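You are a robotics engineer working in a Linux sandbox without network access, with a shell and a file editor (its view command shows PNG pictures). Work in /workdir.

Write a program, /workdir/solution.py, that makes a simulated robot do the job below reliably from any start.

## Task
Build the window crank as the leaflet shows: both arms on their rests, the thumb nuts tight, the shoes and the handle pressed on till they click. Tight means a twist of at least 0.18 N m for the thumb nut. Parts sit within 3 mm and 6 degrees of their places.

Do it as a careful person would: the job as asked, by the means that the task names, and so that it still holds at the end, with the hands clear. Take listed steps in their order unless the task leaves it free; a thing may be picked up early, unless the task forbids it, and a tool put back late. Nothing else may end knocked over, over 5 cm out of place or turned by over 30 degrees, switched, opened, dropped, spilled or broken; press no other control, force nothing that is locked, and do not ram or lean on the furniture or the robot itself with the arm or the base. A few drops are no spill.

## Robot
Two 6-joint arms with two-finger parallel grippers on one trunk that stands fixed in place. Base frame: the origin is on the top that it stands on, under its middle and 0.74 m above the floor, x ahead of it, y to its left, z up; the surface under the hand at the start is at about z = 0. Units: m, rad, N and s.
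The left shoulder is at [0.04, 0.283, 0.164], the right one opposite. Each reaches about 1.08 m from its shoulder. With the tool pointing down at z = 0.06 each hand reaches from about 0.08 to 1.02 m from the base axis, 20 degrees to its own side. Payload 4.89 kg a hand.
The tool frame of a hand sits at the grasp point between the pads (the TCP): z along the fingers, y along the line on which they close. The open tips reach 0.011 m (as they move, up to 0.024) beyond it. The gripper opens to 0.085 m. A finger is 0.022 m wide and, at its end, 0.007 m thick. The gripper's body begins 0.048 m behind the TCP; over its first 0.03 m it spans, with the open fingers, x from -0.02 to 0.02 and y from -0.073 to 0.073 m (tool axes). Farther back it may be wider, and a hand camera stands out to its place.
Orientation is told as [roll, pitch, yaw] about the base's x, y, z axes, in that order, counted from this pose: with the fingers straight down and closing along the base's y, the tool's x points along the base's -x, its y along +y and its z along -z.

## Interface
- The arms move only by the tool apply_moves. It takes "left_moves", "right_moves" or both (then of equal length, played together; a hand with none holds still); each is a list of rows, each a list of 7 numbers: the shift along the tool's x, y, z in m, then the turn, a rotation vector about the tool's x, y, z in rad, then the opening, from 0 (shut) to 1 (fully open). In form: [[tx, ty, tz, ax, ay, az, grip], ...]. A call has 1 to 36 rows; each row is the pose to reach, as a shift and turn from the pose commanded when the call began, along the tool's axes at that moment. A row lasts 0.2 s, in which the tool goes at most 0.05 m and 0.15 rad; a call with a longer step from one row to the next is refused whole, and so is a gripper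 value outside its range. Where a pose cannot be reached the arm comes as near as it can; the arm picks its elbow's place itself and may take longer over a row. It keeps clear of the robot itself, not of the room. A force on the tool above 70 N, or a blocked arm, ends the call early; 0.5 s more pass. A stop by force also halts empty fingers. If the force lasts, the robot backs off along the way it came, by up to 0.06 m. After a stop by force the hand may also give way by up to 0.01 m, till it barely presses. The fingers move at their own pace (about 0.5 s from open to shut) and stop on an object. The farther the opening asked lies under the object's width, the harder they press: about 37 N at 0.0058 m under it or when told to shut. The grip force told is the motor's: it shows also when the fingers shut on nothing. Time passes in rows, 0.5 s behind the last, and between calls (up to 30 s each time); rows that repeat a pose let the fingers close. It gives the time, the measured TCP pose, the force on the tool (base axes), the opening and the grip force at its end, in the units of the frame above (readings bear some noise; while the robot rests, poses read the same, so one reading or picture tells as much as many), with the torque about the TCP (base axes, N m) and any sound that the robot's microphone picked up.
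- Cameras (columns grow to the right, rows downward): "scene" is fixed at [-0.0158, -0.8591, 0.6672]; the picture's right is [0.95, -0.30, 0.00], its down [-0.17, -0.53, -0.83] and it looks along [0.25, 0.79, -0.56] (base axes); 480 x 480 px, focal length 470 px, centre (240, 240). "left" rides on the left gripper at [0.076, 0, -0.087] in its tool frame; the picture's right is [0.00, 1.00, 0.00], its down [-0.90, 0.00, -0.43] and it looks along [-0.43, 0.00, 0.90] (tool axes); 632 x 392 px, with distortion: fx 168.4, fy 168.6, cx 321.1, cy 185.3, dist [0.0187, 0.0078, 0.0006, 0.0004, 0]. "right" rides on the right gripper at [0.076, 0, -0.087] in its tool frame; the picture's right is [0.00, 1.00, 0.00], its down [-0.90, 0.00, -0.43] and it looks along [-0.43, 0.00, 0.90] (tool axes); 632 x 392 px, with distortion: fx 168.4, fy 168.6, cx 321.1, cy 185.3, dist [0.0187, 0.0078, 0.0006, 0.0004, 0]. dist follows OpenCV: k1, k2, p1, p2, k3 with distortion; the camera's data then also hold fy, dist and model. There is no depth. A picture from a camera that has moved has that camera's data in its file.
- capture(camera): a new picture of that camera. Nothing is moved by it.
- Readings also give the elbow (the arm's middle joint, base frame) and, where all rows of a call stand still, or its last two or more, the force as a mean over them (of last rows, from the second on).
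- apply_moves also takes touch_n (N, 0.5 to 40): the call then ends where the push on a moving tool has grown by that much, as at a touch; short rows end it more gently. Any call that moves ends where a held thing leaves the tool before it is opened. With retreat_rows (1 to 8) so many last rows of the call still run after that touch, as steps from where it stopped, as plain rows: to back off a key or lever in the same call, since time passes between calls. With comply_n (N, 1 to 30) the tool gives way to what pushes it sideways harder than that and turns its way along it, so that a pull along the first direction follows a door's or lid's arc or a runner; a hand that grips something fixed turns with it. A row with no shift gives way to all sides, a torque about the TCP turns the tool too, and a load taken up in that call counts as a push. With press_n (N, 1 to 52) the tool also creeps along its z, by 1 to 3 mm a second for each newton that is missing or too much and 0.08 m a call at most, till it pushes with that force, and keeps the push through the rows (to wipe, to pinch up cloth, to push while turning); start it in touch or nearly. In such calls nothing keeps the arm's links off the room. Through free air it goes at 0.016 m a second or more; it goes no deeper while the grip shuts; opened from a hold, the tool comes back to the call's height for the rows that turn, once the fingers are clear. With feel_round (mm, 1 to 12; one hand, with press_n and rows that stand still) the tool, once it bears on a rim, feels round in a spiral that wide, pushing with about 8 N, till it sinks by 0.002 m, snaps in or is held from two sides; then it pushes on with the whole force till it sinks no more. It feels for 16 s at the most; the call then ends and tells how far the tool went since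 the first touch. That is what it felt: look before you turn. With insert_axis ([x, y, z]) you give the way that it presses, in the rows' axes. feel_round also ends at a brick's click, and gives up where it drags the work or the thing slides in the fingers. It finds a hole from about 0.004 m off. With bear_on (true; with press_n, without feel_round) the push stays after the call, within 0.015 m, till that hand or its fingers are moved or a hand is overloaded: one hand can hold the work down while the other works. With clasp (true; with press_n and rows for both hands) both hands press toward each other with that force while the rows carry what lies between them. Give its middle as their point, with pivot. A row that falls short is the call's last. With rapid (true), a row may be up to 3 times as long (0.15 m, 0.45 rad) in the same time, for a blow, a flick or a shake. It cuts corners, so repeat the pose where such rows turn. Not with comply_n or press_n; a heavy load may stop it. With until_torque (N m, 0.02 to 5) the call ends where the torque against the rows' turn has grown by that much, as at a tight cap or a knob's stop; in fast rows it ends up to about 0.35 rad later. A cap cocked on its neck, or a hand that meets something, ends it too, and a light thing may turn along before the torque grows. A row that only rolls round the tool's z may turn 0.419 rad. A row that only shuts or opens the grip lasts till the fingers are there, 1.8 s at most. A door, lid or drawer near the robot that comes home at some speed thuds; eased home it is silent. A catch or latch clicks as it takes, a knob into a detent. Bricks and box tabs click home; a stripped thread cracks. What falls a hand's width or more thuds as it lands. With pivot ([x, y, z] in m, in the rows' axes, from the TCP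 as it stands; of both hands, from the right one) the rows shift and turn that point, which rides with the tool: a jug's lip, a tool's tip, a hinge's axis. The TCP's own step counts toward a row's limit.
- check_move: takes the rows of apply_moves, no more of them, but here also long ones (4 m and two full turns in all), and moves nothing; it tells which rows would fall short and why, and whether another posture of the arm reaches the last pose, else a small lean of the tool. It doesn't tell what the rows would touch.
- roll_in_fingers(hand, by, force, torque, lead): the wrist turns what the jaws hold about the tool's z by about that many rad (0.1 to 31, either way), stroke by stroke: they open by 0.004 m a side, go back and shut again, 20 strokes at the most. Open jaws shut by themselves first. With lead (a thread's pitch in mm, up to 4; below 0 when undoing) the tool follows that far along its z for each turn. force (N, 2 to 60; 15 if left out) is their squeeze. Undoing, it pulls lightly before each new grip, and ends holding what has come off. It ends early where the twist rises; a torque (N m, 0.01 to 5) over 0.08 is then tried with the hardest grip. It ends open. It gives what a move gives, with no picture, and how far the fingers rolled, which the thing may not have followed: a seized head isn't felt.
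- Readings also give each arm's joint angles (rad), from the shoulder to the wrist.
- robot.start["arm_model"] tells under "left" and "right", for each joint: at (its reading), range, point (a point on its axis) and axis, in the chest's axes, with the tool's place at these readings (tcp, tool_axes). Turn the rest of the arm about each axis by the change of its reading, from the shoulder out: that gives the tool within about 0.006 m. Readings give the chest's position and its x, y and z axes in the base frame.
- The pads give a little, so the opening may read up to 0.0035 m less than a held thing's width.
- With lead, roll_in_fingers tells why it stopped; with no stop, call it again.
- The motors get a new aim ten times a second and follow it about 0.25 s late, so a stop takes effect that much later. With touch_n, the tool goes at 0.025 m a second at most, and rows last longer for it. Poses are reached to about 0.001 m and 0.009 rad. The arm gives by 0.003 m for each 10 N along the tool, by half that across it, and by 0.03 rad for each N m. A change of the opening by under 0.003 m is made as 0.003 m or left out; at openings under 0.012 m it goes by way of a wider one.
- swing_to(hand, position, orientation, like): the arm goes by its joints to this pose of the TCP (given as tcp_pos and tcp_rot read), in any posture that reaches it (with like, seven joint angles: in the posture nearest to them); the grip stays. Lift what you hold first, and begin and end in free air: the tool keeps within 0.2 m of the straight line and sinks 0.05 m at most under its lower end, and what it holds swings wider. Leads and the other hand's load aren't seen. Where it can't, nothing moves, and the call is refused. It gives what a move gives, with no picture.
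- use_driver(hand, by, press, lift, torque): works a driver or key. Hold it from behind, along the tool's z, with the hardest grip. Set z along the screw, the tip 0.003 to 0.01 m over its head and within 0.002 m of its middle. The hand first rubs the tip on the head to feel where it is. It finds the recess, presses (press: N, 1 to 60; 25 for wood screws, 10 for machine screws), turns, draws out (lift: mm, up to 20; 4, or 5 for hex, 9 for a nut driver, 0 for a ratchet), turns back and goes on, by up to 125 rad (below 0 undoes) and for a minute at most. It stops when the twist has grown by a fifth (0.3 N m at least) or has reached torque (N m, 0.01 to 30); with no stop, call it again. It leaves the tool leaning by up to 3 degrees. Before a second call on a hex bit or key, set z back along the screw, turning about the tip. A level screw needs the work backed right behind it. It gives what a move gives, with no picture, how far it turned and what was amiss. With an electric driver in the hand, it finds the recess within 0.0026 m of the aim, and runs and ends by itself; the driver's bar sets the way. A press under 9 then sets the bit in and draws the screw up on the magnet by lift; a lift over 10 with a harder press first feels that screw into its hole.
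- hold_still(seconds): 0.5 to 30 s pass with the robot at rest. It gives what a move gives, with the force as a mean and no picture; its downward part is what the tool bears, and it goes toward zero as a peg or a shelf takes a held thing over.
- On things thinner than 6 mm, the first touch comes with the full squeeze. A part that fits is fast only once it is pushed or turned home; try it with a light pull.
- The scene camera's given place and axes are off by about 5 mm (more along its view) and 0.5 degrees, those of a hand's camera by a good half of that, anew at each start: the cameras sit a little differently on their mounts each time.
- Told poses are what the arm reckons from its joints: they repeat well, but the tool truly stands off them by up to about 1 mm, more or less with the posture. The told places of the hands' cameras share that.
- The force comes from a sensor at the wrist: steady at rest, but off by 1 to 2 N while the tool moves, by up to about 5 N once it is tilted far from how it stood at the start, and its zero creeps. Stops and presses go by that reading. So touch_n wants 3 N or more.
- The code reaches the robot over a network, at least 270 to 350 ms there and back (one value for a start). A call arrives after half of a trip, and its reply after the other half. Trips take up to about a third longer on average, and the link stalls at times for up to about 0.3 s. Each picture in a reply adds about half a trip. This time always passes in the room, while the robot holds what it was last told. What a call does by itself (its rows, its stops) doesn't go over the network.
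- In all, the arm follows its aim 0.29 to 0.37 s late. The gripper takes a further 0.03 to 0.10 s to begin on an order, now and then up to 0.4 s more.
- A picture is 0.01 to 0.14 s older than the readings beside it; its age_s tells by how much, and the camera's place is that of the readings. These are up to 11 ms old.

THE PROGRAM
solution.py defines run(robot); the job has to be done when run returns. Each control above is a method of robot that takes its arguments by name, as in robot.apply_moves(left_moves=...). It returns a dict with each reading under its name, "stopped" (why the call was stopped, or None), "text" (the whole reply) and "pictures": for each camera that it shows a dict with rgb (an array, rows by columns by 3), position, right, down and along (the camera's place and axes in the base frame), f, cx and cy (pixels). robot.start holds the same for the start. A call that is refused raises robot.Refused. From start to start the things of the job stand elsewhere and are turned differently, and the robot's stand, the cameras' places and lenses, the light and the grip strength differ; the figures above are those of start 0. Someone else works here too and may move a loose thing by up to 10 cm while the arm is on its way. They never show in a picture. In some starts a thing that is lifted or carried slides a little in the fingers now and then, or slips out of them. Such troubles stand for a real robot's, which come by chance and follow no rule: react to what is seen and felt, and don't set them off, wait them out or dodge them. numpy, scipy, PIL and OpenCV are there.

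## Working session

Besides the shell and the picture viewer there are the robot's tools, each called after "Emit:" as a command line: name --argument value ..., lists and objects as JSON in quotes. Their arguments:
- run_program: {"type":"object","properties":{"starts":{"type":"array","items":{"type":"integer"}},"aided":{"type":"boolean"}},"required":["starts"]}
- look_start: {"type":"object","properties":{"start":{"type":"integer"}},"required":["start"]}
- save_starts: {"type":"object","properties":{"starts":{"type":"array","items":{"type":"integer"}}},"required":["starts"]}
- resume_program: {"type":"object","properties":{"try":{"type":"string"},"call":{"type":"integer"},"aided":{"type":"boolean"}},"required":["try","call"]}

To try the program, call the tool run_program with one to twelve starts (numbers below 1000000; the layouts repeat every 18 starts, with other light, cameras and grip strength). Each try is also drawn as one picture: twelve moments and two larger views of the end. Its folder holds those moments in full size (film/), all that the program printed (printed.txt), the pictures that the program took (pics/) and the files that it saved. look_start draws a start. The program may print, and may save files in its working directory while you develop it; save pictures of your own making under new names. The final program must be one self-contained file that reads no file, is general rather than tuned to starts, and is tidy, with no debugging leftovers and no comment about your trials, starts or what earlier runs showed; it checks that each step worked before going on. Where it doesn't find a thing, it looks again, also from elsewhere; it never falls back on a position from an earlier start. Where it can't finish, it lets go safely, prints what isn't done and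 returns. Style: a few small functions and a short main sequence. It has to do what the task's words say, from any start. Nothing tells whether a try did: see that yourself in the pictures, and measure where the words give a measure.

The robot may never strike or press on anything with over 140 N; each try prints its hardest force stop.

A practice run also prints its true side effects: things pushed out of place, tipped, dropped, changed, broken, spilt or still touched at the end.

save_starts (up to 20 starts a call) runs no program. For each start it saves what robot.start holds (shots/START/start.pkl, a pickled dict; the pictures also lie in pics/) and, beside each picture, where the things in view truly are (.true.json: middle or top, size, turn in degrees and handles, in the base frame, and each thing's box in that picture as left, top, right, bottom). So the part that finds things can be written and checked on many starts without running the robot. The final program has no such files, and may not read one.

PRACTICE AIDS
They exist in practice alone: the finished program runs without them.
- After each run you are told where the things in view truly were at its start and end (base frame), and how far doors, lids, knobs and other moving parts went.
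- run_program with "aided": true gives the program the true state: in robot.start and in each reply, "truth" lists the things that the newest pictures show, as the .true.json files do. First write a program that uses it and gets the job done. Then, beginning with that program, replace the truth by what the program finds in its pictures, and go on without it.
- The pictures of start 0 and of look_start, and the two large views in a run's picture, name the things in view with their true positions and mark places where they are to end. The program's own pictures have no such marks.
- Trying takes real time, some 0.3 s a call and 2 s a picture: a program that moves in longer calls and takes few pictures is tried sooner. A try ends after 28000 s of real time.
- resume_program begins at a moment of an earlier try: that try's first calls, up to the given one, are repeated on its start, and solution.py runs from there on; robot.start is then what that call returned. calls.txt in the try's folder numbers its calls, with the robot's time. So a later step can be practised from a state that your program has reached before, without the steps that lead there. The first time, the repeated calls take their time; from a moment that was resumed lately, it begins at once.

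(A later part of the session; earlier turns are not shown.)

```bash
cd /workdir; cat src/40_view.py src/45_find.py
```

```text
# ---------------------------------------------------------------- pictures

MOUNT = frame([0.0762, 0, -0.0865], [-0.4305, 0, 0.9026], Y)
TONES = np.array([[0.33, 0.34, 0.33], [1, -1, 0], [0.5, 0.5, -1]], np.float32)
MATERIALS = ("table", "wood", "brass", "grey", "white", "black")


def hues(rgb):
    """Brightness, redness and blueness, as logarithms."""
    r, g, b = np.log(cv2.GaussianBlur(rgb.astype(np.float32), (0, 0), 0.7) + 4).transpose(2, 0, 1)
    return g, r - g, b - g


def table_hue(rgb):
    """The greenest common hue of a picture; all other hues are taken against it."""
    _, red, blue = hues(rgb)
    steps = np.arange(-0.5, 0.3, 0.01)
    counts = cv2.GaussianBlur(np.histogram2d(red.ravel(), blue.ravel(), [steps, steps])[0], (0, 0), 1)
    best = np.argmax(counts * np.exp(-20 * np.maximum(steps[:-1, None], -0.22)))
    return steps[list(np.unravel_index(best, counts.shape))] + 0.005


def paint(rgb, table):
    """For each material, how much each pixel looks like it."""
    light, red, blue = hues(rgb)
    red, blue = red - np.float32(table[0]), blue - np.float32(table[1])

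    def near(r, b, r_range, b_range):
        return np.exp(-((red - r) / r_range) ** 4 - ((blue - b) / b_range) ** 4)

    table, wood, grey = near(0, 0, 0.045, 0.07), near(0.35, -0.27, 0.14, 0.2), near(0.115, 0.03, 0.065, 0.14)
    ground = table + wood + np.float32(1e-3)
    light = light - cv2.blur(light * ground, (41, 41)) / cv2.blur(ground, (41, 41))
    white = np.clip(0.5 + (light + 0.1) / 0.3, 0, 1)
    black = np.clip(0.5 - (light + 0.2) / 0.3, 0, 1) * near(0.11, 0.03, 0.09, 0.17)
    brass = np.clip(0.5 - (blue + 0.55) / 0.15, 0, 1)
    return dict(zip(MATERIALS, (table, wood, brass, grey, grey * white, black)))


def sample(image, pixels):
    return cv2.remap(image, np.atleast_3d(pixels).astype(np.float32), None, cv2.INTER_LINEAR)


class View:
    """A picture of a hand's camera, with the balls that fill the robot's arms at that moment."""

    def __init__(self, picture, hand, balls):
        self.picture, self.hand, self.balls = picture, hand, balls
        self.tool = frame(picture["position"], picture["along"], picture["right"]) @ inv(MOUNT)
        self.blockers = [(gripper_shape(hand.opening), self.tool)]

    def among(self, things):
        """Names the things that may hide what is looked for next."""
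        self.blockers[1:] = [(thing.shape, thing.pose) for thing in things if "board" not in thing.kind]
        return self

    def slopes(self):
        tones = cv2.GaussianBlur(cv2.transform(self.picture["rgb"].astype(np.float32), TONES), (0, 0), 0.8)
        return np.dstack([cv2.Sobel(tones, -1, *way, scale=1 / 8) for way in ((1, 0), (0, 1))])

    def faint(self):
        """The slope that an edge needs to stand out from the grain."""
        return 4 + 1.5 * np.median(np.abs(self.slopes[::3, ::3, 0]))

    def materials(self):
        return paint(self.picture["rgb"], self.hand.table_hue)

    @property
    def camera(self):
        return self.tool @ self.hand.mount

    @property
    def eye(self):
        return self.camera[:3, 3]

    def project(self, points):
        lens = self.picture
        x, y, z = np.moveaxis(carry(inv(self.camera), points), -1, 0)
        x, y = np.array([x, y]) / np.maximum(z, 1e-3)
        k1, k2, p1, p2, k3 = lens["dist"]
        r2 = np.minimum(x * x + y * y, 9)
        gain = 1 + r2 * (k1 + r2 * (k2 + r2 * k3))
        return np.stack([lens["f"] * (x * gain + 2 * p1 * x * y + p2 * (r2 + 2 * x * x)) + lens["cx"] - 0.5,
                         lens["fy"] * (y * gain + 2 * p2 * x * y + p1 * (r2 + 2 * y * y)) + lens["cy"] - 0.5], -1)

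    def hidden_by(self, shape, T, points, margin):
        eye = self.eye
        rays, offset = points - eye, T[:3, 3] - eye
        sideways = offset @ offset - (rays @ offset) ** 2 / (rays * rays).sum(1)
        hidden = sideways < (shape.size + margin) ** 2
        hidden[hidden] = shape.hides(T, points[hidden], eye, margin).any(0)
        return hidden

    def sees(self, points, border=3):
        """Which of the points are in the picture and not behind the robot or a blocker."""
        pixels = self.project(points)
        seen = ((pixels > border) & (pixels < np.array(self.picture["rgb"].shape[1::-1]) - 1 - border)).all(1)
        for shape, T in self.blockers:
            seen[seen] = ~self.hidden_by(shape, T, points[seen], 1.5 * MM)
        rays, spans = (points[seen] - self.eye).astype(np.float32), self.balls[:, :3] - self.eye
        far = np.linalg.norm(rays, axis=1, keepdims=True)
        grazing = np.sqrt(np.maximum((spans * spans).sum(1) - self.balls[:, 3] ** 2, 0))
        seen[seen] = ~((rays / far @ spans.T.astype(np.float32) > grazing) & (far > grazing - 0.03)).any(1)
        return seen

    def edges(self, shape, T, reach):
        """Looks for the shape's edges within reach pixels of where they should be. For each point: its place,
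        the pixels that it moves across its edge for a shift, the pixels that it is off, and the edge's clarity."""
        points, tangents = shape.edges(T, self.eye)
        keep = self.sees(points, reach + 2)
        keep[keep] = ~shape.hides(T, points[keep], self.eye).any(0)
        points, tangents = points[keep], tangents[keep]
        if not len(points):
            return points, points, np.zeros(0), np.zeros(0)
        pixels = self.project(points)
        rates = (self.project(points[:, None] + 1e-5 * np.eye(3)) - pixels[:, None]) / 1e-5
        normals = np.einsum("ni,nij->nj", tangents, rates) @ [[0, 1], [-1, 0]]
        normals /= np.linalg.norm(normals, axis=1, keepdims=True) + 1e-9
        offsets = np.arange(-reach - 0.5, reach + 0.6, 0.5)
        slopes = sample(self.slopes, pixels[:, None] + offsets[:, None] * normals[:, None])
        across = slopes[..., :3] * normals[:, None, :1] + slopes[..., 3:] * normals[:, None, 1:]
        strength = np.linalg.norm(across, axis=2)
        before, here, after = strength[:, :-2], strength[:, 1:-1], strength[:, 2:]
        peaks = np.where((here >= before) & (here >= after), here * np.exp(-(offsets[1:-1] / reach) ** 2), 0)
        best = np.arange(len(points)), peaks.argmax(1)
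        before, here, after = before[best], here[best], after[best]
        misses = offsets[best[1] + 1] + np.clip(0.25 * (before - after) / np.minimum(before - 2 * here + after, -1e-6), -0.25, 0.25)
        square = np.minimum(here ** 2 / ((slopes[best[0], best[1] + 1] ** 2).sum(1) + 1e-6) / 0.8, 1)
        clarity = (peaks[best] > 0) * square * here ** 2 / (here ** 2 + self.faint ** 2)
        return points, np.einsum("nij,nj->ni", rates, normals), misses, clarity

    def colouring(self, shape, T):
        """The share of the shape's inside that has its material's colour; None if it is mostly out of sight."""
        marks = np.array([[-0.55, 0, 0], [0.55, 0, 0], [0, -0.55, 0], [0, 0.55, 0], [0, 0, -0.55], [0, 0, 0.55]])
        points = np.concatenate([carry(T @ solid.place, marks * solid.half) for solid in shape.solids])
        seen = self.sees(points)
        pixels = self.project(points).reshape(-1, 1, len(marks), 2)
        shares = np.concatenate([sample(self.materials[s.material], p)[0] for s, p in zip(shape.solids, pixels)])
        weights = np.repeat([np.prod(np.sort(solid.half)[1:]) for solid in shape.solids], len(marks))
        return np.average(shares[seen], weights=weights[seen]) if weights[seen].sum() > 0.4 * weights.sum() else None


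def fit(shape, start, views, leeway, reaches=(4, 2.5, 1.5, 1.5), axes=np.eye(3), calibrate=False):
    """The pose near start at which the shape's edges lie on those of the views. Leeway is how far it may be off
    along and about the axes, in mm and degrees. With calibrate the camera's mount is corrected as well."""
    T, hand = start, views[0].hand
    scale = np.repeat([MM, DEG], 3)
    prior = np.zeros((12, 12))
    prior[:6, :6] = np.kron(np.eye(2), axes.T) / (np.array(leeway) * scale)[:, None]
    prior[6:, 6:] = np.diag(1 / (np.array([3, 3, 4, 0.4, 0.4, 0.4]) * scale))
    count = 12 if calibrate else 6
    for reach in reaches:
        rows, misses, weights = [], [], []
        for view in views:
            points, rates, miss, clarity = view.edges(shape, T, reach)
            R = view.camera[:3, :3]
            rows.append(np.c_[rates, np.cross(points - T[:3, 3], rates), -rates @ R, -np.cross(points - view.eye, rates) @ R])
            misses.append(miss)
            weights.append(clarity * min(1, 60 / max(len(miss), 1)) / 0.4 ** 2)
        rows, misses, weights = np.concatenate(rows)[:, :count], np.concatenate(misses), np.concatenate(weights)
        stiffness = (prior.T @ prior)[:count, :count]
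        strain = np.r_[difference(T, start), difference(inv(MOUNT) @ hand.mount, np.eye(4))][:count]
        step = np.zeros(count)
        for _ in range(4):
            weighted = rows.T * (weights / (1 + ((misses - rows @ step) * 3 / reach) ** 2))
            step = np.linalg.solve(weighted @ rows + stiffness, weighted @ misses - stiffness @ strain)
        T = nudged(T, step[:6])
        if calibrate:
            hand.mount = hand.mount @ nudged(np.eye(4), step[6:])
    return T


def support(shape, T, views):
    """For each edge point in sight, from 0 to 1, how well the views bear it out."""
    found = [view.edges(shape, T, 1.5) for view in views]
    return np.concatenate([clarity * np.exp(-(misses / 0.8) ** 2) for _, _, misses, clarity in found])


def evidence(shape, T, views):
    return (support(shape, T, views) - 0.35).sum()


# ---------------------------------------------------------------- finding things

PITCH = 2 * MM
GROUND = np.stack(np.meshgrid(np.arange(-0.04, 0.66, PITCH), np.arange(-1, 1, PITCH), 0, indexing="ij"), -1)[:, :, 0]
# The height of each kind's origin as it usually lies, and the height of the outline that it shows from above.
HEIGHTS = {"base": (0, 64), "leaflet": (0, 5), "board": (0, 9), "worm": (25, 25), "arm": (21, 25), "cover": (7, 25),
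           "handle": (18, 18), "bushing": (12, 13), "shoe": (12, 12), "nut": (15, 15)}
# The heights on which each kind can lie level.
RESTS = collections.defaultdict(lambda: (0, 9), worm=(0, 9, 17.2), arm=(0, 9, 21))
LEAFLET_FOOT = Shape("grey").box((-210, 210), (0, 24), (0, 1)).made_of("any").box((-215, 215), (24, 50), (0, 1))


@functools.cache
def stencils(kind):
    """Filters, one per material, that answer to the kind's top view, for each way that it may lie;
    also their stride on the ground grid and their radius."""
    shape = LEAFLET_FOOT if kind == "leaflet" else SHAPES[kind]
    middle = (shape.skin.min(0) + shape.skin.max(0)) / 2 * [1, 1, 0]
    stride = 1 if kind in STOCK else 3
    radius = int(np.linalg.norm((shape.skin - middle)[:, :2], axis=1).max() / PITCH / stride) + 7
    steps = np.arange(-radius, radius + 1) * PITCH * stride
    points = np.stack(np.meshgrid(steps, steps, -1, indexing="ij"), -1).reshape(-1, 3)
    found = []
    for lie in [shift(-middle), turn(np.pi * Y) @ shift(-middle)][:2 if kind == "handle" else 1]:
        labels, filters = np.full(len(points), "", object), {}
        for solid, hidden in zip(shape.solids, shape.hides(lie, points, 1e3 * Z, 0)):
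            labels[hidden] = solid.material
        for material in set(labels) - {"", "any"}:
            inside = (labels == material).reshape(len(steps), -1)
            gaps = cv2.distanceTransform((~inside).astype(np.uint8), cv2.DIST_L2, 5)
            around = (gaps > 1.5 / stride) & (gaps < 1.5 + 4 / stride) & (labels != "any").reshape(gaps.shape)
            filters[material] = (inside / inside.sum() - around / around.sum()).astype(np.float32)
        for yaw in [0] if kind in ROUND else range(0, 360, 6 if kind in STOCK else 3):
            spin = cv2.getRotationMatrix2D((radius, radius), yaw, 1)
            found.append((turn(yaw * DEG * Z) @ lie, {m: cv2.warpAffine(f, spin, f.shape) / len(filters) for m, f in filters.items()}))
    return found, stride, steps[-1]


def window(centre, radius):
    return tuple(slice(max(0, int((c - radius - low) / PITCH)), max(1, int((c + radius - low) / PITCH)))
                 for c, low in zip(centre[:2], GROUND[0, 0]))


def top_view(view, points, known):
    """The materials that the view shows at a grid of points, and where it shows them rather than the known things."""
    rays = points.reshape(-1, 3) - view.eye
    seen = view.among(()).sees(view.eye + rays)
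    for thing in known:
        seen[seen] = ~view.hidden_by(thing.shape, thing.pose, view.eye - rays[seen] * view.eye[2] / rays[0, 2], 3 * MM)
    seen, pixels = seen.reshape(points.shape[:2]), view.project(points)
    return {name: np.where(seen, sample(image, pixels), np.float32(0.3)) for name, image in view.materials.items()}, seen


def sighting(kind, view, known, centre, radius, open_ground):
    """The pose within radius of centre at which the view looks most like the kind, after its score from 0 to 1."""
    origin, face = np.array(HEIGHTS[kind]) * MM
    lies, stride, rim = stencils(kind)
    points, allowed = (grid[window(centre, radius + rim)][::stride, ::stride] for grid in (GROUND, open_ground))
    points = points + face * Z
    if min(points.shape) == 0:
        return 0, None
    maps, _ = top_view(view, points, [thing for thing in known if "board" not in thing.kind])
    allowed = allowed & (np.linalg.norm((points - centre)[..., :2], axis=2) < radius)
    best = 0, None
    for lie, filters in lies:
        scores = allowed * sum(cv2.filter2D(maps[m] - 0.3, -1, f, borderType=cv2.BORDER_CONSTANT) for m, f in filters.items())
        if scores.max() > best[0]:
            best = scores.max(), shift(points.reshape(-1, 3)[scores.argmax()] + (origin - face) * Z) @ lie
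    return best


def meeting_point(views, points):
    """The point nearest to the rays from each view's eye through its point."""
    squares = [np.eye(3) - np.outer(*[unit(point - view.eye)] * 2) for view, point in zip(views, points)]
    return np.linalg.solve(sum(squares) + 1e-3 * np.eye(3), sum(S @ p for S, p in zip(squares, points)) + 1e-3 * points[0])


def refined(shape, poses, views, tilt):
    """The best of the poses after fitting, each free to tilt by about so many degrees."""
    for reaches, kept in (((5, 3), 8), ((3, 2, 1.5, 1.5), 1)):
        poses = [fit(shape, T, views, (4, 4, 4, tilt, tilt, 15), reaches) for T in poses]
        poses = sorted(poses, key=lambda T: -evidence(shape, T, views))[:kept]
    return poses[0]


def measure(kind, views, sighted):
    """The full pose of a part from close views and the poses at which they sighted it. A part is taken to lie
    level, on the table or on its board, unless the views speak clearly for a lean."""
    shape, middle = SHAPES[kind], middle_of(kind)
    centre = shift(meeting_point(views, [carry(T, middle) for T in sighted]))
    lies = [turn(np.pi * X), np.eye(4)] if kind in ROUND else [shift(-carry(T, middle)) @ T for T in sighted]
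    level = refined(shape, [centre @ lie for lie in lies], views, 0.01)
    rest = min(RESTS[kind], key=lambda rest: abs(rest * MM - lowest(shape, level)))
    level = fit(shape, shift(0, 0, rest * MM - lowest(shape, level)) @ level, views, (3, 3, 0.3, 0.01, 0.01, 5))
    tilts = (25, 55, 90, 125, 155) if kind in ROUND else (10, 22)
    turns = [turn(tilt * DEG * heading(a)) for tilt in tilts for a in np.arange(0, 360, 30) * DEG]
    leaning = refined(shape, [centre @ R @ lie for R in turns for lie in lies[kind in ROUND:]], views, 15)
    gain = (evidence(shape, leaning, views) - evidence(shape, level, views)) / max(len(support(shape, level, views)), 1)
    return leaning if gain > 0.09 and (kind not in ROUND or abs(leaning[2, 2]) < np.cos(7 * DEG)) else level


def lowest(shape, T):
    return carry(T, shape.skin)[:, 2].min()
```

```bash
cd /workdir; cat src/50_arm.py src/60_hand.py src/70_cell.py
```

```text
# ---------------------------------------------------------------- the arms' reach

DOWN = np.diag([-1.0, 1.0, -1.0, 1.0])
JOINTS = [0, 1, 3, 4, 5, 6]
PARKS = [np.array([pan, -0.3, 1.0, 0.7, np.pi / 2, 0.0]) for pan in (-0.7, 0.0, 0.55)]
EASE = np.array([0.3, 0.0, 1.9, 1.9, np.pi / 2, 0.0])
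HAND_BALLS = np.array([[0, 0, -0.085, 0.04], [0, 0.038, -0.07, 0.03], [0, -0.038, -0.07, 0.03],
                       [0.082, 0, -0.099, 0.032], [0.05, 0, -0.12, 0.025]])


def upright(position, yaw=0.0):
    """A tool pose with the fingers straight down."""
    return shift(position) @ turn(yaw * Z) @ DOWN


def balls_along(a, b, radius, count):
    return np.c_[np.linspace(a, b, count), np.full(count, radius)]


def ball_gap(a, b):
    return (np.linalg.norm(a[:, None, :3] - b[None, :, :3], axis=2) - a[:, None, 3] - b[None, :, 3]).min()


class Arm:
    """The links of one arm. The left one is reckoned as the mirror image of a right one."""

    def __init__(self, start, side):
        model = start["arm_model"][side]
        self.mirror = np.diag([1.0, -1.0 if side == "left" else 1.0, 1.0, 1.0])
        points = carry(self.mirror, np.array(model["point"])[JOINTS] + start["chest position"])
        tcp = carry(self.mirror, np.add(model["tcp"], start["chest position"]))
        across = heading(model["at"][0] + np.pi / 2)
        flat = points - np.outer(points @ across, across)
        link = unit(carry(self.mirror, model["axis"][5]))
        self.root = points[0]
        self.offsets = (points - self.root) @ across
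        self.upper, self.fore = np.linalg.norm(flat[2:4] - flat[1:3], axis=1)
        self.wrist = abs((points[5] - points[4]) @ link)
        self.tool = np.linalg.norm(np.cross(tcp - points[4], link))
        self.limits = np.array(model["range"])[JOINTS] + [0.04, -0.04]

    def solve(self, T):
        """The joint angles for a tool pose, elbow up; None if it is out of reach."""
        T = self.mirror @ T @ self.mirror
        z = T[:3, 2]
        centre = T[:3, 3] - self.tool * z - self.root
        radius = np.hypot(*centre[:2])
        if radius < self.offsets[4] + 0.02:
            return None
        pan = np.arctan2(centre[1], centre[0]) - np.arcsin(self.offsets[4] / radius)
        forward, across = heading(pan), heading(pan + np.pi / 2)
        if abs(z @ across) > 0.93:
            return None
        link = unit(np.cross(z, across))
        out, up = (centre - self.wrist * link) @ np.c_[forward, Z]
        bend = (out ** 2 + up ** 2 - self.upper ** 2 - self.fore ** 2) / (2 * self.upper * self.fore)
        if abs(bend) > 0.97:
            return None
        bend = np.arccos(bend)
        lift = np.arctan2(out, up) - np.arctan2(self.fore * np.sin(bend), self.upper + self.fore * np.cos(bend))
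        nod = lift + bend + np.arctan2(link[2], link @ forward)
        roll = np.arctan2(T[:3, 1] @ link, -T[:3, 0] @ link)
        angles = np.array([pan, lift, bend, nod, np.arccos(z @ across), roll])
        return angles if ((self.limits[:, 0] < angles) & (angles < self.limits[:, 1])).all() else None

    def chain(self, angles):
        """The tool pose at these angles, and balls that fill the arm's root, its forearm and its hand."""
        pan, lift, bend, nod, swing, roll = angles
        forward, across = heading(pan), heading(pan + np.pi / 2)
        upper, fore, link = (np.sin(a) * forward + np.cos(a) * Z
                             for a in (lift, lift + bend, lift + bend - nod + np.pi / 2))
        z = np.cos(swing) * across + np.sin(swing) * np.cross(across, link)
        elbow = self.root + self.upper * upper
        wrist = elbow + self.fore * fore + self.offsets[3] * across
        knuckle = wrist + (self.offsets[4] - self.offsets[3]) * across
        centre = knuckle + self.wrist * link
        T = frame(centre + self.tool * z, z, -link) @ turn(roll * Z)
        side = self.offsets[1] * across
        root = np.r_[balls_along(self.root - 0.15 * Z, self.root + 0.02 * Z, 0.066, 5),
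                     balls_along(self.root, self.root + 1.1 * side, 0.062, 4),
                     balls_along(self.root + side, elbow + side, 0.055, 10)]
        forearm = np.r_[balls_along(elbow + 1.1 * side, elbow, 0.062, 4), balls_along(elbow, wrist, 0.045, 10)]
        hand = np.r_[balls_along(wrist - 0.02 * across, knuckle, 0.042, 4),
                     balls_along(knuckle - 0.02 * link, centre, 0.042, 4),
                     balls_along(centre - 0.02 * z, centre + 0.14 * z, 0.04, 5),
                     np.c_[carry(T, HAND_BALLS[:, :3]), HAND_BALLS[:, 3]]]
        return (self.mirror @ T @ self.mirror, *(balls @ self.mirror for balls in (root, forearm, hand)))


# ---------------------------------------------------------------- the hands

FULL = 0.085


class Trouble(Exception):
    """A step went wrong or cannot be done as things stand."""


class NoWay(Trouble):
    """The planned pose cannot be reached; nothing is amiss with the work."""


def tip_reach(opening):
    """How far the finger tips stand beyond the TCP: they swing forward as they shut."""
    return np.sqrt(0.0575 ** 2 - (opening / 2 - 0.0057) ** 2) - 0.033


@functools.lru_cache(64)
def finger_points(opening):
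    """Points on the skin of both fingers, in the tool frame."""
    pad = [(x, y, z) for x in (-11, -5.5, 0, 5.5, 11) for y in (0, 7) for z in (0, 6, 12, 20, 28, 37)]
    back = [(x, y, z) for x in (-8, 0, 8) for y, z in ((11, 9), (15, 17), (20, 26), (26, 36), (32, 46), (34, 58))]
    points = np.array(pad + back) * MM * [1, 1, -1] + [0, opening / 2, tip_reach(opening)]
    return np.r_[points, points * [1, -1, 1]]


def gripper_shape(opening):
    s, tip, inner = Shape(), tip_reach(opening) / MM, opening / 2 / MM
    for k in (-1, 1):
        s.box((-11, 11), (k * (inner + 1.5), k * (inner + 7)), (tip - 38, tip - 1.5))
        s.box((-8, 8), (k * (inner + 5), k * (inner + 13)), (tip - 45, tip - 7))
        s.box((-20, 20), (k * (0.72 * inner + 2), k * (inner + 34)), (-90, tip - 42))
    return s.box((-20, 20), (-75, 75), (-140, -50)).box((-38, 38), (-75, 75), (-140, -70))


def steps_needed(poses, step):
    gaps = np.array([difference(b, a) for a, b in zip(poses, poses[1:])])
    return max(np.linalg.norm(gaps[:, :3], axis=1).max() / step, np.linalg.norm(gaps[:, 3:], axis=1).max() / 0.13)


def straight(start, goal, step=0.04):
    count = max(1, int(np.ceil(steps_needed([start, goal], step))))
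    return [nudged(start, difference(goal, start) * k / count) for k in range(1, count + 1)]


class Hand:
    def __init__(self, robot, side):
        self.robot, self.side = robot, side
        self.arm = Arm(robot.start, side)
        self.mount, self.table_hue = MOUNT, None
        self.skew = np.eye(4)  # where this hand sees the base, in the frame of the base
        self.load, self.hold = None, None  # the part in the fingers, and its pose in the tool frame
        self.source = None  # the pose in which that part lay
        self.gap, self.heard = FULL, ""
        self.read(robot.start)
        self.aim = self.pose

    def read(self, reply):
        self.reply = reply
        self.heard += str(reply.get("heard", ""))
        self.pose = shift(reply[self.side + "_tcp_pos"])
        self.pose[:3, :3] = Rotation.from_euler("xyz", reply[self.side + "_tcp_rot"]).as_matrix() @ DOWN[:3, :3]
        self.angles = np.array(reply[self.side + "_joint angles"])[JOINTS]
        self.opening = reply[self.side + "_opening"]
        self.force = np.array(reply[self.side + "_force"])
        if self.load:
            self.load.pose = self.pose @ self.hold

    def carry_as(self, T):
        """Notes the load's present pose."""
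        self.load.pose, self.hold = T, inv(self.pose) @ T

    def check_load(self):
        """Raises Trouble if the fingers have closed on nothing, and notes where the part may have landed."""
        if self.load and self.opening < 4 * MM:
            part, self.load = self.load, None
            part.pose = shift(*part.middle[:2], 0.012) @ shift(-middle_of(part.kind))
            raise Trouble(f"the {part.kind} slipped out of the fingers")

    def follow(self, poses, **options):
        """Runs the poses as rows. Returns why the arm stopped, if it did."""
        for first in range(0, len(poses), 36):
            steps = [inv(self.aim) @ T for T in poses[first:first + 36]]
            rows = [[*map(float, T[:3, 3]), *map(float, rotvec(T)), float(self.gap / FULL)] for T in steps]
            self.read(self.robot.apply_moves(**{self.side + "_moves": rows}, **options))
            aim = self.aim @ steps[-1]
            error = difference(self.pose, aim)
            if self.reply["stopped"] or "press_n" in options or np.linalg.norm(error[:3]) > 3 * MM:
                self.aim = self.pose
            else:
                self.aim = nudged(aim, error * np.repeat([1.0 if distance(aim, self.aim) > 0.04 else 0.4, 0.3], 3))
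            self.check_load()
            if self.reply["stopped"]:
                return self.reply["stopped"]
        return None

    def glide(self, goal, step=0.04, **options):
        return self.follow(straight(self.aim, goal, step), **options)

    def settle(self, goal):
        """Goes to the pose, and tries again while the joints' friction leaves the tool off it."""
        for _ in range(5):
            self.glide(goal)
            if distance(self.pose, goal) < 0.3 * MM and np.linalg.norm(difference(self.pose, goal)[3:]) < 0.25 * DEG:
                break

    def press(self, force, way=None, rows=2, **options):
        """Pushes along the tool, or in the given direction."""
        if way is not None:
            options["insert_axis"] = [float(c) for c in way @ self.aim[:3, :3]]
        self.follow([self.aim] * rows, press_n=force, **options)

    def set_gap(self, gap):
        self.gap = float(np.clip(gap, 0, FULL))
        self.follow([self.aim])

    def let_go(self, play=8 * MM):
        self.load = None
        self.set_gap(self.opening + play)

    def strain(self, T):
        """How unlike the arm's ease a tool pose is."""
        angles = self.arm.solve(T)
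        if angles is None:
            return np.inf
        return (angle_between(T[:3, 2], -Z) / (35 * DEG)) ** 2 + 0.12 * np.abs(angles - EASE).sum()


# ---------------------------------------------------------------- the workplace and ways through it

SKIES = (0.08, 0.15, 0.19)  # heights of travel; a part is carried at the lowest that is clear
MAST = np.r_[balls_along([0, 0, 0.03], [0, 0, 0.08], 0.06, 2), balls_along([0.04, 0, 0.09], [-0.08, 0, 0.09], 0.035, 4),
             balls_along([-0.01, 0, 0.1], [-0.2, 0, 1.0], 0.04, 16)]


def ground_index(points):
    cells = np.round((points[..., :2] - GROUND[0, 0, :2]) / PITCH).astype(int)
    return tuple(np.clip(cells, 0, np.array(GROUND.shape[:2]) - 1).T)


class Cell:
    """The robot's hands and what is known of the bench. Whatever else stands on it counts as clutter."""

    def __init__(self, robot):
        self.hands = [Hand(robot, side) for side in ("left", "right")]
        self.things = [Thing("foot", shift(carry(hand.arm.mirror, hand.arm.root) * [1, 1, 0])) for hand in self.hands]
        self.base = None
        self.clutter_top, self.clutter_gaps = 0.0, np.ones(GROUND.shape[:2])
        self.dice = np.random.default_rng(0)

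    def other(self, hand):
        return self.hands[hand is self.hands[0]]

    def all(self, kind):
        return [thing for thing in self.things if thing.kind == kind]

    def besides(self, *things):
        return [thing for thing in self.things if thing not in things]

    def room(self, balls, but=()):
        """How far the balls keep from the table, the clutter and the known things."""
        centres, radii = balls[:, :3], balls[:, 3]
        clutter = np.hypot(self.clutter_gaps[ground_index(centres)], np.maximum(centres[:, 2] - self.clutter_top, 0))
        least = (np.minimum(clutter, centres[:, 2]) - radii).min()
        for thing in self.besides(*but, *(hand.load for hand in self.hands)):
            near = np.linalg.norm(centres - thing.pose[:3, 3], axis=1) - radii < thing.shape.size + least
            if least > 0 and near.any():
                least = min(least, (thing.shape.clearance(thing.pose, centres[near]) - radii[near]).min())
        return least

    def clear(self, hand, angles, others, margin, gaps=None, but=()):
        """Whether the arm at these angles is clear of the room, of itself and of the other arm in one of its postures.
        The fingers are taken with the given gaps, or else as they are now and with their load."""
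        if angles is None:
            return False
        T, root, forearm, front = hand.arm.chain(angles)
        points = [finger_points(gap) for gap in gaps or [hand.opening]]
        if hand.load and not gaps:
            points.append(carry(hand.hold, hand.load.shape.skin))
        fingers = np.pad(carry(T, np.concatenate(points)), ((0, 0), (0, 1)))
        if self.room(fingers, but) < margin or self.room(np.r_[forearm, front], but) < 6 * MM:
            return False
        tool = np.r_[front[-10:], fingers[::9]]
        moving = np.r_[root[9:], forearm, front, fingers[::9]]
        if ball_gap(root, np.r_[front, tool]) < 0.028 or ball_gap(forearm, tool) < 0.02 or ball_gap(MAST, moving) < 0.025:
            return False
        arm = self.other(hand).arm
        return any(ball_gap(moving, np.concatenate(arm.chain(q)[1:])) > 0.028 for q in others)

    def reaches(self, hand, poses, margin, **how):
        """Whether the hand can take these poses, and rise from the last, once the other arm has made room."""
        poses = [*poses, *(shift(lift * Z) @ poses[-1] for lift in (0.04, 0.08))]
        return all(self.clear(hand, hand.arm.solve(T), PARKS, margin, **how) for T in poses)

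    def rise(self, hand, T, sky, others):
        """Rows from T straight up to the travelling height, as far as they are clear, with a pause at the top."""
        rows = straight(T, shift((sky - T[2, 3]) * Z) @ T, 0.03) if T[2, 3] < sky - 0.005 else []
        rows = list(itertools.takewhile(lambda T: self.clear(hand, hand.arm.solve(T), others, 0.1 * MM), rows))
        return rows + rows[-1:]

    def sweep(self, hand, stations, sky, others):
        """Rows that go by the joints through the stations, high except near both ends. None if they are not clear."""
        ends = [hand.arm.chain(q)[0][:3, 3] for q in (stations[0], stations[-1])]
        rows = []
        for a, b in zip(stations, stations[1:]):
            count = int(10 * steps_needed([hand.arm.chain(q)[0] for q in np.linspace(a, b, 11)], 0.042)) + 1
            for q in np.linspace(a, b, count + 1)[1:]:
                rows.append(hand.arm.chain(q)[0])
                x, y, z = rows[-1][:3, 3]
                floor = min([sky] + [end[2] + 0.4 * np.hypot(x - end[0], y - end[1]) for end in ends]) - 0.015
                margin = np.interp(min(np.linalg.norm(rows[-1][:3, 3] - end) for end in ends), (0.01, 0.08), (1, 15))
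                if z < floor or not self.clear(hand, q, others, margin * MM):
                    return None
            rows.append(rows[-1])
        return rows

    def route(self, hand, goal, others):
        """Rows to the goal: up, across and down, with detours where needed. None if no clear way is found."""
        here, there = hand.arm.solve(hand.aim), hand.arm.solve(goal)
        if not self.clear(hand, there, others, 1 * MM):
            return None
        for sky in SKIES[int(not hand.load and distance(hand.aim, goal) > 0.12):]:
            up, down = self.rise(hand, hand.aim, sky, others), self.rise(hand, goal, sky, others)
            start = hand.arm.solve(up[-1]) if up else hand.angles if here is None else here
            end = hand.arm.solve(down[-1]) if down else there
            for attempt in range(160 if sky == SKIES[-1] else 1):
                detour = [self.waypoint(hand, start + share * (end - start), attempt % 2)
                          for share in np.sort(self.dice.random(min(2, -(-attempt // 50))))]
                rows = all(q is not None for q in detour) and self.sweep(hand, [start, *detour, end], sky, others)
                if rows:
                    return up + rows + down[-3::-1] + [goal]
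        return None

    def waypoint(self, hand, angles, by_joints):
        """Joint angles some way off the given ones, by chance."""
        if by_joints:
            return hand.arm.solve(hand.arm.chain(angles + self.dice.normal(0, 0.3, 6))[0])
        return hand.arm.solve(shift(self.dice.normal([0.02, 0, 0.06], [0.07, 0.09, 0.06])) @ hand.arm.chain(angles)[0])

    def drive(self, hand, rows):
        if hand.follow(rows):
            raise Trouble(f"the {hand.side} hand was stopped on its way: {hand.reply['stopped']}")

    def park(self, hand, parks=PARKS):
        for park in parks:
            rows = self.route(hand, hand.arm.chain(park)[0], [self.other(hand).angles])
            if rows:
                self.drive(hand, rows)
                return True
        return False

    def travel(self, hand, goal, then=()):
        """Takes the hand to the goal, after the other arm has made room for it and for the poses to follow."""
        other = self.other(hand)

        def way(posture):
            there = np.concatenate(other.arm.chain(posture)[1:])
            if all(q is not None and ball_gap(np.concatenate(hand.arm.chain(q)[1:]), there) > 0.028
                   for q in map(hand.arm.solve, then)):
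                return self.route(hand, goal, [posture])

        for last in (False, True):
            rows = way(other.angles)
            if rows:
                return self.drive(hand, rows)
            for park in PARKS:
                rows = way(park)
                if rows and self.park(other, [park]):
                    return self.drive(hand, rows)
            if last or not self.park(hand):
                raise NoWay(f"there is no clear way for the {hand.side} hand")

    def robot_balls(self, hand):
        """Balls that fill what the hand's camera may see of the robot, apart from its own gripper."""
        balls = [*hand.arm.chain(hand.angles)[1:3], *self.other(hand).arm.chain(self.other(hand).angles)[1:], MAST]
        return np.concatenate(balls) + [0, 0, 0, 0.012]

    def look(self, hand):
        picture = hand.robot.capture(camera=hand.side)["pictures"][hand.side]
        if hand.table_hue is None:
            hand.table_hue = table_hue(picture["rgb"])
        return View(picture, hand, self.robot_balls(hand))

    def viewpoints(self, point, reach, hands, unlike, facing):
        """Hands and tool poses that show the point from about this far, best first: from another side than the
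        given views, or in the given direction."""
        options = []
        for hand, yaw, lean, further in itertools.product(hands, np.arange(0, 360, 20), (0, -20, 20, -40), (0, 0.04, 0.1, 0.18)):
            T = turn(yaw * DEG * Z) @ turn(lean * DEG * Y) @ DOWN
            sight = T[:3, :3] @ unit([-np.interp(reach, (0.15, 0.2), (0.4, 0.15)), 0, 1])
            T = shift(point - (reach + further) * sight) @ T @ shift(-MOUNT[:3, 3])
            angles = hand.arm.solve(T)
            if angles is not None:
                cost = 12 * sum(max(0, 0.65 - angle_between(sight, point - view.eye)) for view in unlike)
                cost += 6 * angle_between(sight, facing) if facing is not None else abs(lean) / 25
                options.append((cost + 25 * further + 0.15 * np.abs(angles - hand.angles).sum(), hand, T))
        for _, hand, T in sorted(options, key=lambda option: option[0]):
            if self.reaches(hand, [T], 12 * MM, gaps=[FULL]) and self.in_sight(point, carry(T, MOUNT[:3, 3])):
                yield hand, T

    def in_sight(self, point, eye):
        tall = self.all("base") + self.all("leaflet") + self.all("foot")
        return not any(thing.shape.hides(thing.pose, point[None] + unit(eye - point) * 0.015, eye).any() for thing in tall)

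    def look_at(self, point, reach, hands=None, unlike=(), facing=None):
        hands = [hand for hand in hands or self.hands if not hand.load]
        for hand, T in itertools.islice(self.viewpoints(point, reach, hands, unlike, facing), 0, 15, 3):
            with contextlib.suppress(NoWay):
                self.travel(hand, T)
                if hand.gap < FULL:
                    hand.set_gap(FULL)
                return self.look(hand)
        raise NoWay(f"no hand can look at {np.round(point, 3)}")

    def move_base(self, T):
        self.base.pose = T
        for thing in self.things:
            if thing.seat is not None:
                thing.pose = T @ thing.seat
```

```bash
cd /workdir; cat src/75_scout.py src/80_handling.py
```

```text
# ---------------------------------------------------------------- getting to know the bench

LIKENESS = {"base": 0.3, "leaflet": 0.3, "board": 0.3, "cover": 0.55, "arm": 0.55, "worm": 0.5, "handle": 0.65,
            "nut": 0.4, "bushing": 0.45, "shoe": 0.42}


def survey(cell, x=0.36):
    """Pictures of the whole bench from above the leaflet's height."""
    views = []
    for hand, side in zip(cell.hands, (1, -1)):
        hand.glide(shift(0, 0, max(0.0, 0.36 - hand.pose[2, 3])) @ hand.aim)
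    for hand, side in zip(cell.hands, (1, -1)):
        for y in (0.1, 0.38, 0.66):
            with contextlib.suppress(NoWay):
                cell.travel(hand, upright([x, side * y, 0.33]) @ turn(12 * DEG * Y))
                views.append(cell.look(hand))
        cell.park(hand)
    return views


def best_sighting(cell, kind, views, radius, centre=None, but=None):
    """The best likeness of the kind in the views, near the given centre or else below each camera, with its pose."""
    found = [sighting(kind, view, cell.besides(but), view.eye if centre is None else centre, radius, cell.clutter_gaps > 0.01)
             for view in views]
    return max(found, key=lambda pair: pair[0])


def find_fixture(cell, kind, views, radius, centre=None):
    score, T = best_sighting(cell, kind, views, radius, centre)
    if score < LIKENESS[kind]:
        raise Trouble(f"the {kind} was not found")
    views = [view.among(cell.things) for view in views]
    return Thing(kind, fit(SHAPES[kind], T, views, (8, 8, 0.1, 0.1, 0.1, 3), (4, 3, 2)))


def map_clutter(cell, views):
    """Marks as clutter each wide patch that no view shows as bare table and no known thing accounts for."""
    bare = np.zeros(GROUND.shape[:2], bool)
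    for view in views:
        maps, seen = top_view(view, GROUND, ())
        bare |= seen & (maps["table"] > 0.5)
    points = GROUND[~bare]
    bare[~bare] = np.min([thing.shape.clearance(thing.pose, points) for thing in cell.things], axis=0) < 0.02
    clutter = cv2.morphologyEx((~bare).astype(np.uint8), cv2.MORPH_OPEN, cv2.getStructuringElement(cv2.MORPH_ELLIPSE, (31, 31)))
    cell.clutter_top, cell.clutter_gaps = 0.145, PITCH * cv2.distanceTransform(1 - clutter, cv2.DIST_L2, 5)


def calibrate(cell, hand):
    """Corrects the hand's camera from four views of the base, and notes where this hand sees the base."""
    base, views = cell.base, []
    for reach in (0.2, 0.17, 0.17, 0.17):
        views.append(cell.look_at(carry(base.pose, 0.1 * Z), reach - 0.02, [hand], views).among(cell.besides(base)))
    T = fit(base.shape, base.pose, views, (5, 5, 0.5, 0.1, 0.1, 2), (6, 4, 3, 2, 1.5, 1.5), calibrate=True)
    if support(base.shape, T, views).mean() < 0.3:
        raise Trouble("the base does not look as it should")
    if hand is cell.hands[0]:
        cell.move_base(T)
    hand.skew = inv(base.pose) @ T


def face_crank_side(cell):
    """Turns the base's frame so that the side with the label is at -y."""
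    label, shares = SHAPES["label"], []
    poses = sorted((cell.base.pose, cell.base.pose @ turn(np.pi * Z)), key=lambda T: -T[0, 1])
    for T in poses:
        with contextlib.suppress(NoWay):
            view = cell.look_at(carry(T, middle_of("label")), 0.24, facing=T[:3, 1] - 0.9 * Z)
            shares.append((view.among(cell.besides(cell.base)).colouring(label, T) or 0, T))
            if shares[-1][0] > 0.6:
                break
    share, T = max(shares, key=lambda pair: pair[0], default=(0, None))
    if share < 0.35:
        raise Trouble("the crank side's label was not found")
    cell.move_base(T)


def notice(cell, views, radius=0.22):
    """Adds the parts that are still missing from the stock and show in the views."""
    for kind, count in STOCK.items():
        while len(cell.all(kind)) < count:
            score, T = best_sighting(cell, kind, views, radius)
            if score < LIKENESS[kind]:
                break
            cell.things.append(Thing(kind, T))


def take_stock(cell, board):
    """Looks over a parts board and around it, and tells from the parts on it where its rails or cradles are."""
    views = [cell.look_at(carry(board.pose, [0, y, 0.01]), 0.27, facing=0.1 * X - Z) for y in (-0.07, 0.07)]
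    board.pose = fit(board.shape, board.pose, [view.among(cell.things) for view in views], (4, 4, 0.1, 0.1, 0.1, 2))
    notice(cell, views)
    for kind, name in (("worm", "worm board"), ("arm", "gear board")):
        for x, y, _ in (carry(inv(board.pose), part.middle) for part in cell.all(kind)):
            if abs(x) < 0.09 and abs(y) < 0.145:
                board.shape, board.pose = SHAPES[name], board.pose @ turn(np.pi * (y < 0) * Z)


def get_to_know(cell):
    views = survey(cell)
    cell.base = find_fixture(cell, "base", views, 0.36)
    cell.things.append(cell.base)
    for kind, offset, radius in (("leaflet", 0.2 * X, 0.35), ("board", 0.31 * Y, 0.18), ("board", -0.31 * Y, 0.18)):
        cell.things.append(find_fixture(cell, kind, views, radius, cell.base.pose[:3, 3] + offset))
    map_clutter(cell, views)
    face_crank_side(cell)
    for hand in cell.hands:
        calibrate(cell, hand)
    for board in cell.all("board"):
        take_stock(cell, board)
    for kind, count in STOCK.items():
        near = np.mean([part.middle for part in cell.all(kind)] or [cell.base.middle], axis=0)
        search(cell, near, lambda: len(cell.all(kind)) == count, tries=4)


def loose(cell, kind):
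    return [part for part in cell.all(kind) if part.seat is None]


def search(cell, around, found, tries=99):
    """Looks for missing parts until found() holds, first around the given point, then all over the job's place."""
    spots = [np.array([x, cell.base.pose[1, 3] + y, 0]) for x in (0.16, 0.42) for y in (-0.45, -0.22, 0, 0.22, 0.45)]
    spots = [around * [1, 1, 0], *sorted(spots, key=lambda spot: np.linalg.norm(spot - around))]
    for facing, spot in itertools.islice(itertools.product((-Z, -0.5 * X - Z), spots), tries):
        if not found():
            with contextlib.suppress(NoWay):
                notice(cell, [cell.look_at(spot, 0.28, facing=facing)])
    return found()


def inspect(cell, part):
    """Measures a loose part from close by, following it if it has been moved. Returns whether it was there."""
    kind, views, sighted = part.kind, [], []
    for _ in range(6):
        hands = [views[0].hand] if views else None
        try:
            view = cell.look_at(part.middle, 0.125 + min(part.shape.size, 0.07), hands, views)
        except NoWay:
            break
        for radius in (0.03, 0.15):
            score, T = best_sighting(cell, kind, [view], radius, part.middle, part)
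            if score > LIKENESS[kind]:
                break
        else:
            break
        if np.linalg.norm(carry(T, middle_of(kind)) - part.middle) > 0.03:
            part.pose, views, sighted = T, [], []
            continue
        views.append(view)
        sighted.append(T)
        if len(views) > 1:
            part.pose = measure(kind, [view.among(cell.besides(part)) for view in views], sighted)
            if len(views) > 2 or abs(part.pose[2, 2]) > np.cos(1 * DEG):
                return True
    cell.things.remove(part)
    return False


def locate(cell, kind, near):
    """The loose part of the kind that lies nearest to the point, freshly measured."""
    for _ in range(5):
        if not search(cell, near, lambda: loose(cell, kind)):
            raise Trouble(f"no loose {kind} was found")
        part = min(loose(cell, kind), key=lambda part: np.linalg.norm(part.middle - near))
        if inspect(cell, part):
            return part
        near = part.middle
    raise Trouble(f"no {kind} could be made out from close by")


# ---------------------------------------------------------------- taking and putting down

Grip = collections.namedtuple("Grip", "cost tool width lie")  # tool: in the part's frame; lie: the part in its goal's
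Plan = collections.namedtuple("Plan", "hand grip goal")
PLAY = 9 * MM  # how much wider than a part the fingers open
SPINS = range(0, 360, 15)
# For each kind, in mm: its width between the pads, the ends of the line along which they touch it, and the turns
# about its z axis at which they can.
HOLDS = {"worm": (9.4, (0, -38, 0), (0, -64, 0), (90, 270)),
         "arm": (16.2, (36, 0, 3.6), (66, 0, 3.6), (0, 180)),
         "cover": (58.3, (-54, 0, 14), (54, 0, 14), (0, 180)),
         "handle": (18.7, (0, 0, 0), (0, -14, 0), (90, 270)),
         "bushing": (21.5, (0, 0, -6), (0, 0, 6), SPINS),
         "shoe": (17.8, (0, 0, -7), (0, 0, 6.5), SPINS),
         "nut": (25.6, (0, 0, -5), (0, 0, 5), SPINS)}
# What it costs to let a part go at a tilt: it falls upright from a small one, and a round one also rests on its side.
TILT_COSTS = collections.defaultdict(lambda: ((0, 15, 30, 45, 180), (0, 0.5, 1.5, 11, 11)), {
    "bushing": ((0, 35, 55, 90, 125, 145, 180), (0, 1.2, 11, 8, 11, 1.2, 0)),
    "handle": ((0, 15, 30, 150, 165, 180), (0, 0.5, 9, 9, 0.5, 0)),
    "shoe": ((0, 30, 50, 90, 105, 180), (0, 1.2, 11, 8, 16, 16)),
    "nut": ((0, 15, 35, 90, 105, 180), (0, 1.2, 11, 8, 16, 16))})


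@functools.cache
def grips(kind, leans, slides=(0,)):
    """Ways to grip the kind from above, leaning and off its middle by so much (degrees, mm), at several depths.
    Those cost less that have more of the line of touch well on the pads, and the part's origin on the camera's side."""
    width, a, b, spins = HOLDS[kind]
    line, found = np.linspace(a, b, 41) * MM, []
    for lean, slide, depth in itertools.product(leans, slides, (7, 5, 3.5, 2, 0, -2)):
        place = turn(lean * DEG * Y) @ DOWN @ shift(slide * MM, 0, depth * MM - tip_reach(width * MM))
        for spin in spins:
            tool = shift(line[20]) @ turn(spin * DEG * Z) @ place
            if kind not in ROUND or spin == 0:
                x, _, z = carry(inv(tool), line).T
                inside = np.minimum(0.011 - np.abs(x), tip_reach(width * MM) - z) / MM
                touch = np.clip(inside / 3, 0, 1).mean() * np.linalg.norm(line[-1] - line[0]) / MM
                room = SHAPES[kind].clearance(inv(tool), finger_points(width * MM + PLAY)).min() / MM
            if inside.max() > 1.8 and touch > 1.8 and room > 3:
                cost = 6 / touch - depth / 20 + abs(slide) / (10 if kind in ROUND else 25) + abs(lean) / 150
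                found.append(Grip(cost + 1.5 * (kind not in ROUND and inv(tool)[0, 3] < -0.01), tool, width * MM, np.eye(4)))
    return found


def building_grips(kind):
    leans = {"nut": (0,), "shoe": (0, -15, 15), "handle": (0, 180, -15, 15, -165, 165)}.get(kind, (0, -15, 15, -30, 30))
    slides = {"nut": (0,), "cover": (0, -12, 12, -24, 24), "arm": (0, -3, 3), "handle": (-7, 7)}.get(kind, (0, -4, 4))
    return grips(kind, leans, slides)


@functools.cache
def turning_grips(kind):
    """The grips with which a part may be moved to a free place, each with the best way to lay it down there."""
    leans = tuple(range(-180, 180, 15) if kind in (*ROUND, "handle") else range(-60, 61, 15))
    slides = (0, -4, 4, -7, 7, -9, 9) if kind in (*ROUND, "handle") else tuple(range(-48, 49, 8))
    puts = [turn(lean * DEG * Y) @ DOWN for lean in range(-60, 61, 15)]
    found = []
    for grip in grips(kind, leans, slides):
        tilts = np.arccos(np.clip([put[2, :3] @ grip.tool[2, :3] for put in puts], -1, 1)) / DEG
        costs = np.interp(tilts, *TILT_COSTS[kind]) + (np.arange(-60, 61, 15) / 35) ** 2
        lie = puts[costs.argmin()] @ inv(grip.tool)
        low = lowest(SHAPES[kind], lie)
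        drop = max(0.5 * MM, 2 * MM + low - carry(lie @ grip.tool, finger_points(grip.width))[:, 2].min())
        lie = shift(-carry(lie, middle_of(kind)) * [1, 1, 0] + (drop - low) * Z) @ lie
        found.append(grip._replace(cost=grip.cost + costs.min() + drop / (10 * MM), lie=lie))
    return found


def fits(cell, hand, part, T, width, back):
    """Whether the hand can come to T along its fingers from this far back, close them there and rise."""
    gaps = (width, min(width + PLAY, FULL))
    return cell.reaches(hand, [T, T @ shift(0, 0, -back), T], 1.2 * MM, gaps=gaps, but=[part])


def plan(cell, part, grips, goals):
    """The best hand and grip with which the part can be taken where it lies and brought to one of the goals, each of
    which is a cost and a pose."""
    options, misses = [], 0
    for grip in grips:
        T = part.pose @ grip.tool
        if abs(T[2, 1]) < 0.42 and T[2, 2] < -0.45 and carry(T, finger_points(grip.width))[:, 2].min() > MM:
            cost = grip.cost + 3 * abs(T[2, 1]) + 0.3 * cell.dice.random()
            options += [(cost + hand.strain(T), hand, grip) for hand in cell.hands]
    for cost, hand, grip in sorted(options, key=lambda option: option[0]):
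        if cost < np.inf and misses < 40 and fits(cell, hand, part, part.pose @ grip.tool, grip.width, 0.035):
            put = grip.lie @ grip.tool
            costs = [extra + hand.strain(goal @ put) for extra, goal in goals]
            for k in np.argsort(costs)[:min(150, np.isfinite(costs).sum())]:
                if fits(cell, hand, part, goals[k][1] @ put, grip.width, 0.025):
                    return Plan(hand, grip, goals[k][1] @ grip.lie)
            misses += 1
    return None


def refit(cell, thing, view, leeway, start=None, axes=np.eye(3), reaches=(4, 2.5, 1.5, 1.5)):
    """The thing's pose as the view shows it, and how well the view bears that out."""
    views = [view.among(cell.besides(thing))]
    T = fit(thing.shape, thing.pose if start is None else start, views, leeway, reaches, axes)
    found = support(thing.shape, T, views)
    return T, found.sum() / max(len(found), 10)


def check_hold(cell, hand, view):
    """Notes how the load lies in the fingers now: it may have slid along the pads, and tipped between them."""
    part, views, tip = hand.load, [view.among(cell.besides(hand.load))], hand.pose @ shift(0, 0, 0.02)
    small = part.kind in ROUND
    slides = [(0.8 * a, 0.6 * a) for a in range(-6, 7, 2)] if small else itertools.product((0, -3, 3, -6, 6), (0, -3, 3))
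    starts = [tip @ shift(x * MM, 0, z * MM) @ turn(pitch * DEG * Y) @ inv(tip) @ part.pose
              for (x, z), pitch in itertools.product(slides, [0] if small else (0, -4, 4, -8, 8, -13, 13))]

    def merit(T):
        moved = difference(inv(tip) @ T @ inv(part.pose) @ tip, np.eye(4))
        return evidence(part.shape, T, views) - np.linalg.norm(moved[:3]) / MM - 0.3 * np.linalg.norm(moved[3:]) / DEG

    leeway = (0.25, 0.3, 0.25, 0.2, 1, 0.2) if small else (1, 0.5, 1, 0.5, 1.5, 0.5)
    for reaches, kept in (((3,), 8), ((2.5, 1.5, 1.5), 1)):
        starts = sorted((fit(part.shape, T, views, leeway, reaches, tip[:3, :3]) for T in starts), key=merit)[-kept:]
    hand.carry_as(starts[0])


def back_out(hand, way=0.03):
    hand.glide(hand.aim @ shift(0, 0, -way), 0.015)


def pick(cell, part, hand, grip):
    hand.set_gap(grip.width + PLAY)
    cell.travel(hand, part.pose @ grip.tool @ shift(0, 0, -0.035), [part.pose @ grip.tool])
    part.pose, sureness = refit(cell, part, cell.look(hand), (2.5, 2.5, 0.4, 0.1, 0.1, 2))
    if sureness < 0.15:
        raise Trouble(f"the {part.kind} is no longer where it was")
    T = part.pose @ grip.tool
    hand.glide(T @ shift(0, 0, -0.02))
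    hand.glide(T, 3 * MM, touch_n=5)
    if distance(hand.pose, T) < 2.5 * MM:
        hand.set_gap(0)
    if hand.gap or not -4.5 * MM < hand.opening - grip.width < 2 * MM:
        hand.set_gap(max(hand.opening, grip.width) + PLAY)
        back_out(hand)
        raise Trouble(f"the fingers did not close on the {part.kind}")
    hand.load, hand.source = part, part.pose
    hand.carry_as(refit(cell, part, cell.look(hand), (2, 1.5, 0.1, 0.4, 0.4, 1.5), axes=hand.pose[:3, :3])[0])
    cell.drive(hand, straight(hand.aim, shift(0.03 * Z) @ hand.aim, 0.01))


def free_spots(cell, part):
    """Places of bare table that both arms reach with ease, as goals for a plan: the nearer and roomier the better."""
    goals, radius = [], np.linalg.norm(part.shape.skin - middle_of(part.kind), axis=1).max()
    for x, y in itertools.product(np.arange(0.16, 0.5, 0.03), np.arange(-0.57, 0.58, 0.03) + cell.base.pose[1, 3]):
        things = [thing for thing in cell.besides(part) if thing.kind != "foot"]
        room = min(cell.clutter_gaps[ground_index(np.array([x, y]))],
                   *(thing.shape.clearance(thing.pose, np.array([[x, y, 0.008]]))[0] for thing in things)) - radius
        if room > 0.015 and all(np.linalg.norm([x, y, 0] - foot.pose[:3, 3]) > 0.29 for foot in cell.all("foot")):
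            goals.append((3 * np.linalg.norm([x, y, 0] - part.middle) + 40 * max(0, 0.05 - room) + 12 * max(0, 0.22 - x), x, y))
    return [(cost, shift(x, y, 0) @ turn(yaw * DEG * Z)) for cost, x, y in sorted(goals)[:40] for yaw in range(0, 360, 30)]


def put_down(cell, hand, goal):
    T = goal @ inv(hand.hold)
    cell.travel(hand, shift(0.025 * Z) @ T, [T])
    hand.glide(T, 2.5 * MM, touch_n=5)
    hand.let_go()
    back_out(hand)


def put_back(cell, hand):
    """Takes the load off the work, and lays it down where it came from."""
    part = hand.load
    if distance(part.pose, hand.source) > 0.01:
        way = -cell.base.pose[:3, 1] if part.kind == "handle" else Z
        cell.drive(hand, straight(hand.aim, shift(0.045 * way) @ hand.aim, 0.01))
        check_hold(cell, hand, cell.look(hand))
    put_down(cell, hand, shift(MM * Z) @ hand.source)


def stands_ready(cell, part):
    """Whether a part lies flat and right side up, so that it can be built in as it is gripped."""
    skin = carry(shift(MM * Z) @ part.pose, part.shape.skin)
    leans_on_board = any(board.shape.clearance(board.pose, skin).min() < 0.6 * MM for board in cell.all("board"))
    up = abs(part.pose[2, 2]) if part.kind == "handle" else part.pose[2, 2]
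    return up > np.cos(1 * DEG) and not (leans_on_board and part.kind in ROUND)


def fetch(cell, kind, goals):
    """Picks up a part of the kind so that it can go to one of the goals, after standing it up or moving it to a free
    place if need be."""
    near = goals[0][1][:3, 3]
    for _ in range(4):
        part = locate(cell, kind, near)
        if kind == "bushing" and part.pose[2, 2] < 0:
            part.pose = part.pose @ turn(np.pi * X)
        way = stands_ready(cell, part) and plan(cell, part, building_grips(kind), goals)
        if way:
            pick(cell, part, way.hand, way.grip)
            return way
        way = plan(cell, part, turning_grips(kind), free_spots(cell, part))
        if not way:
            raise Trouble(f"the {kind} lies where no hand can take it")
        pick(cell, part, way.hand, way.grip)
        put_down(cell, way.hand, way.goal)
        near = part.middle
    raise Trouble(f"the {kind} could not be stood up")
```

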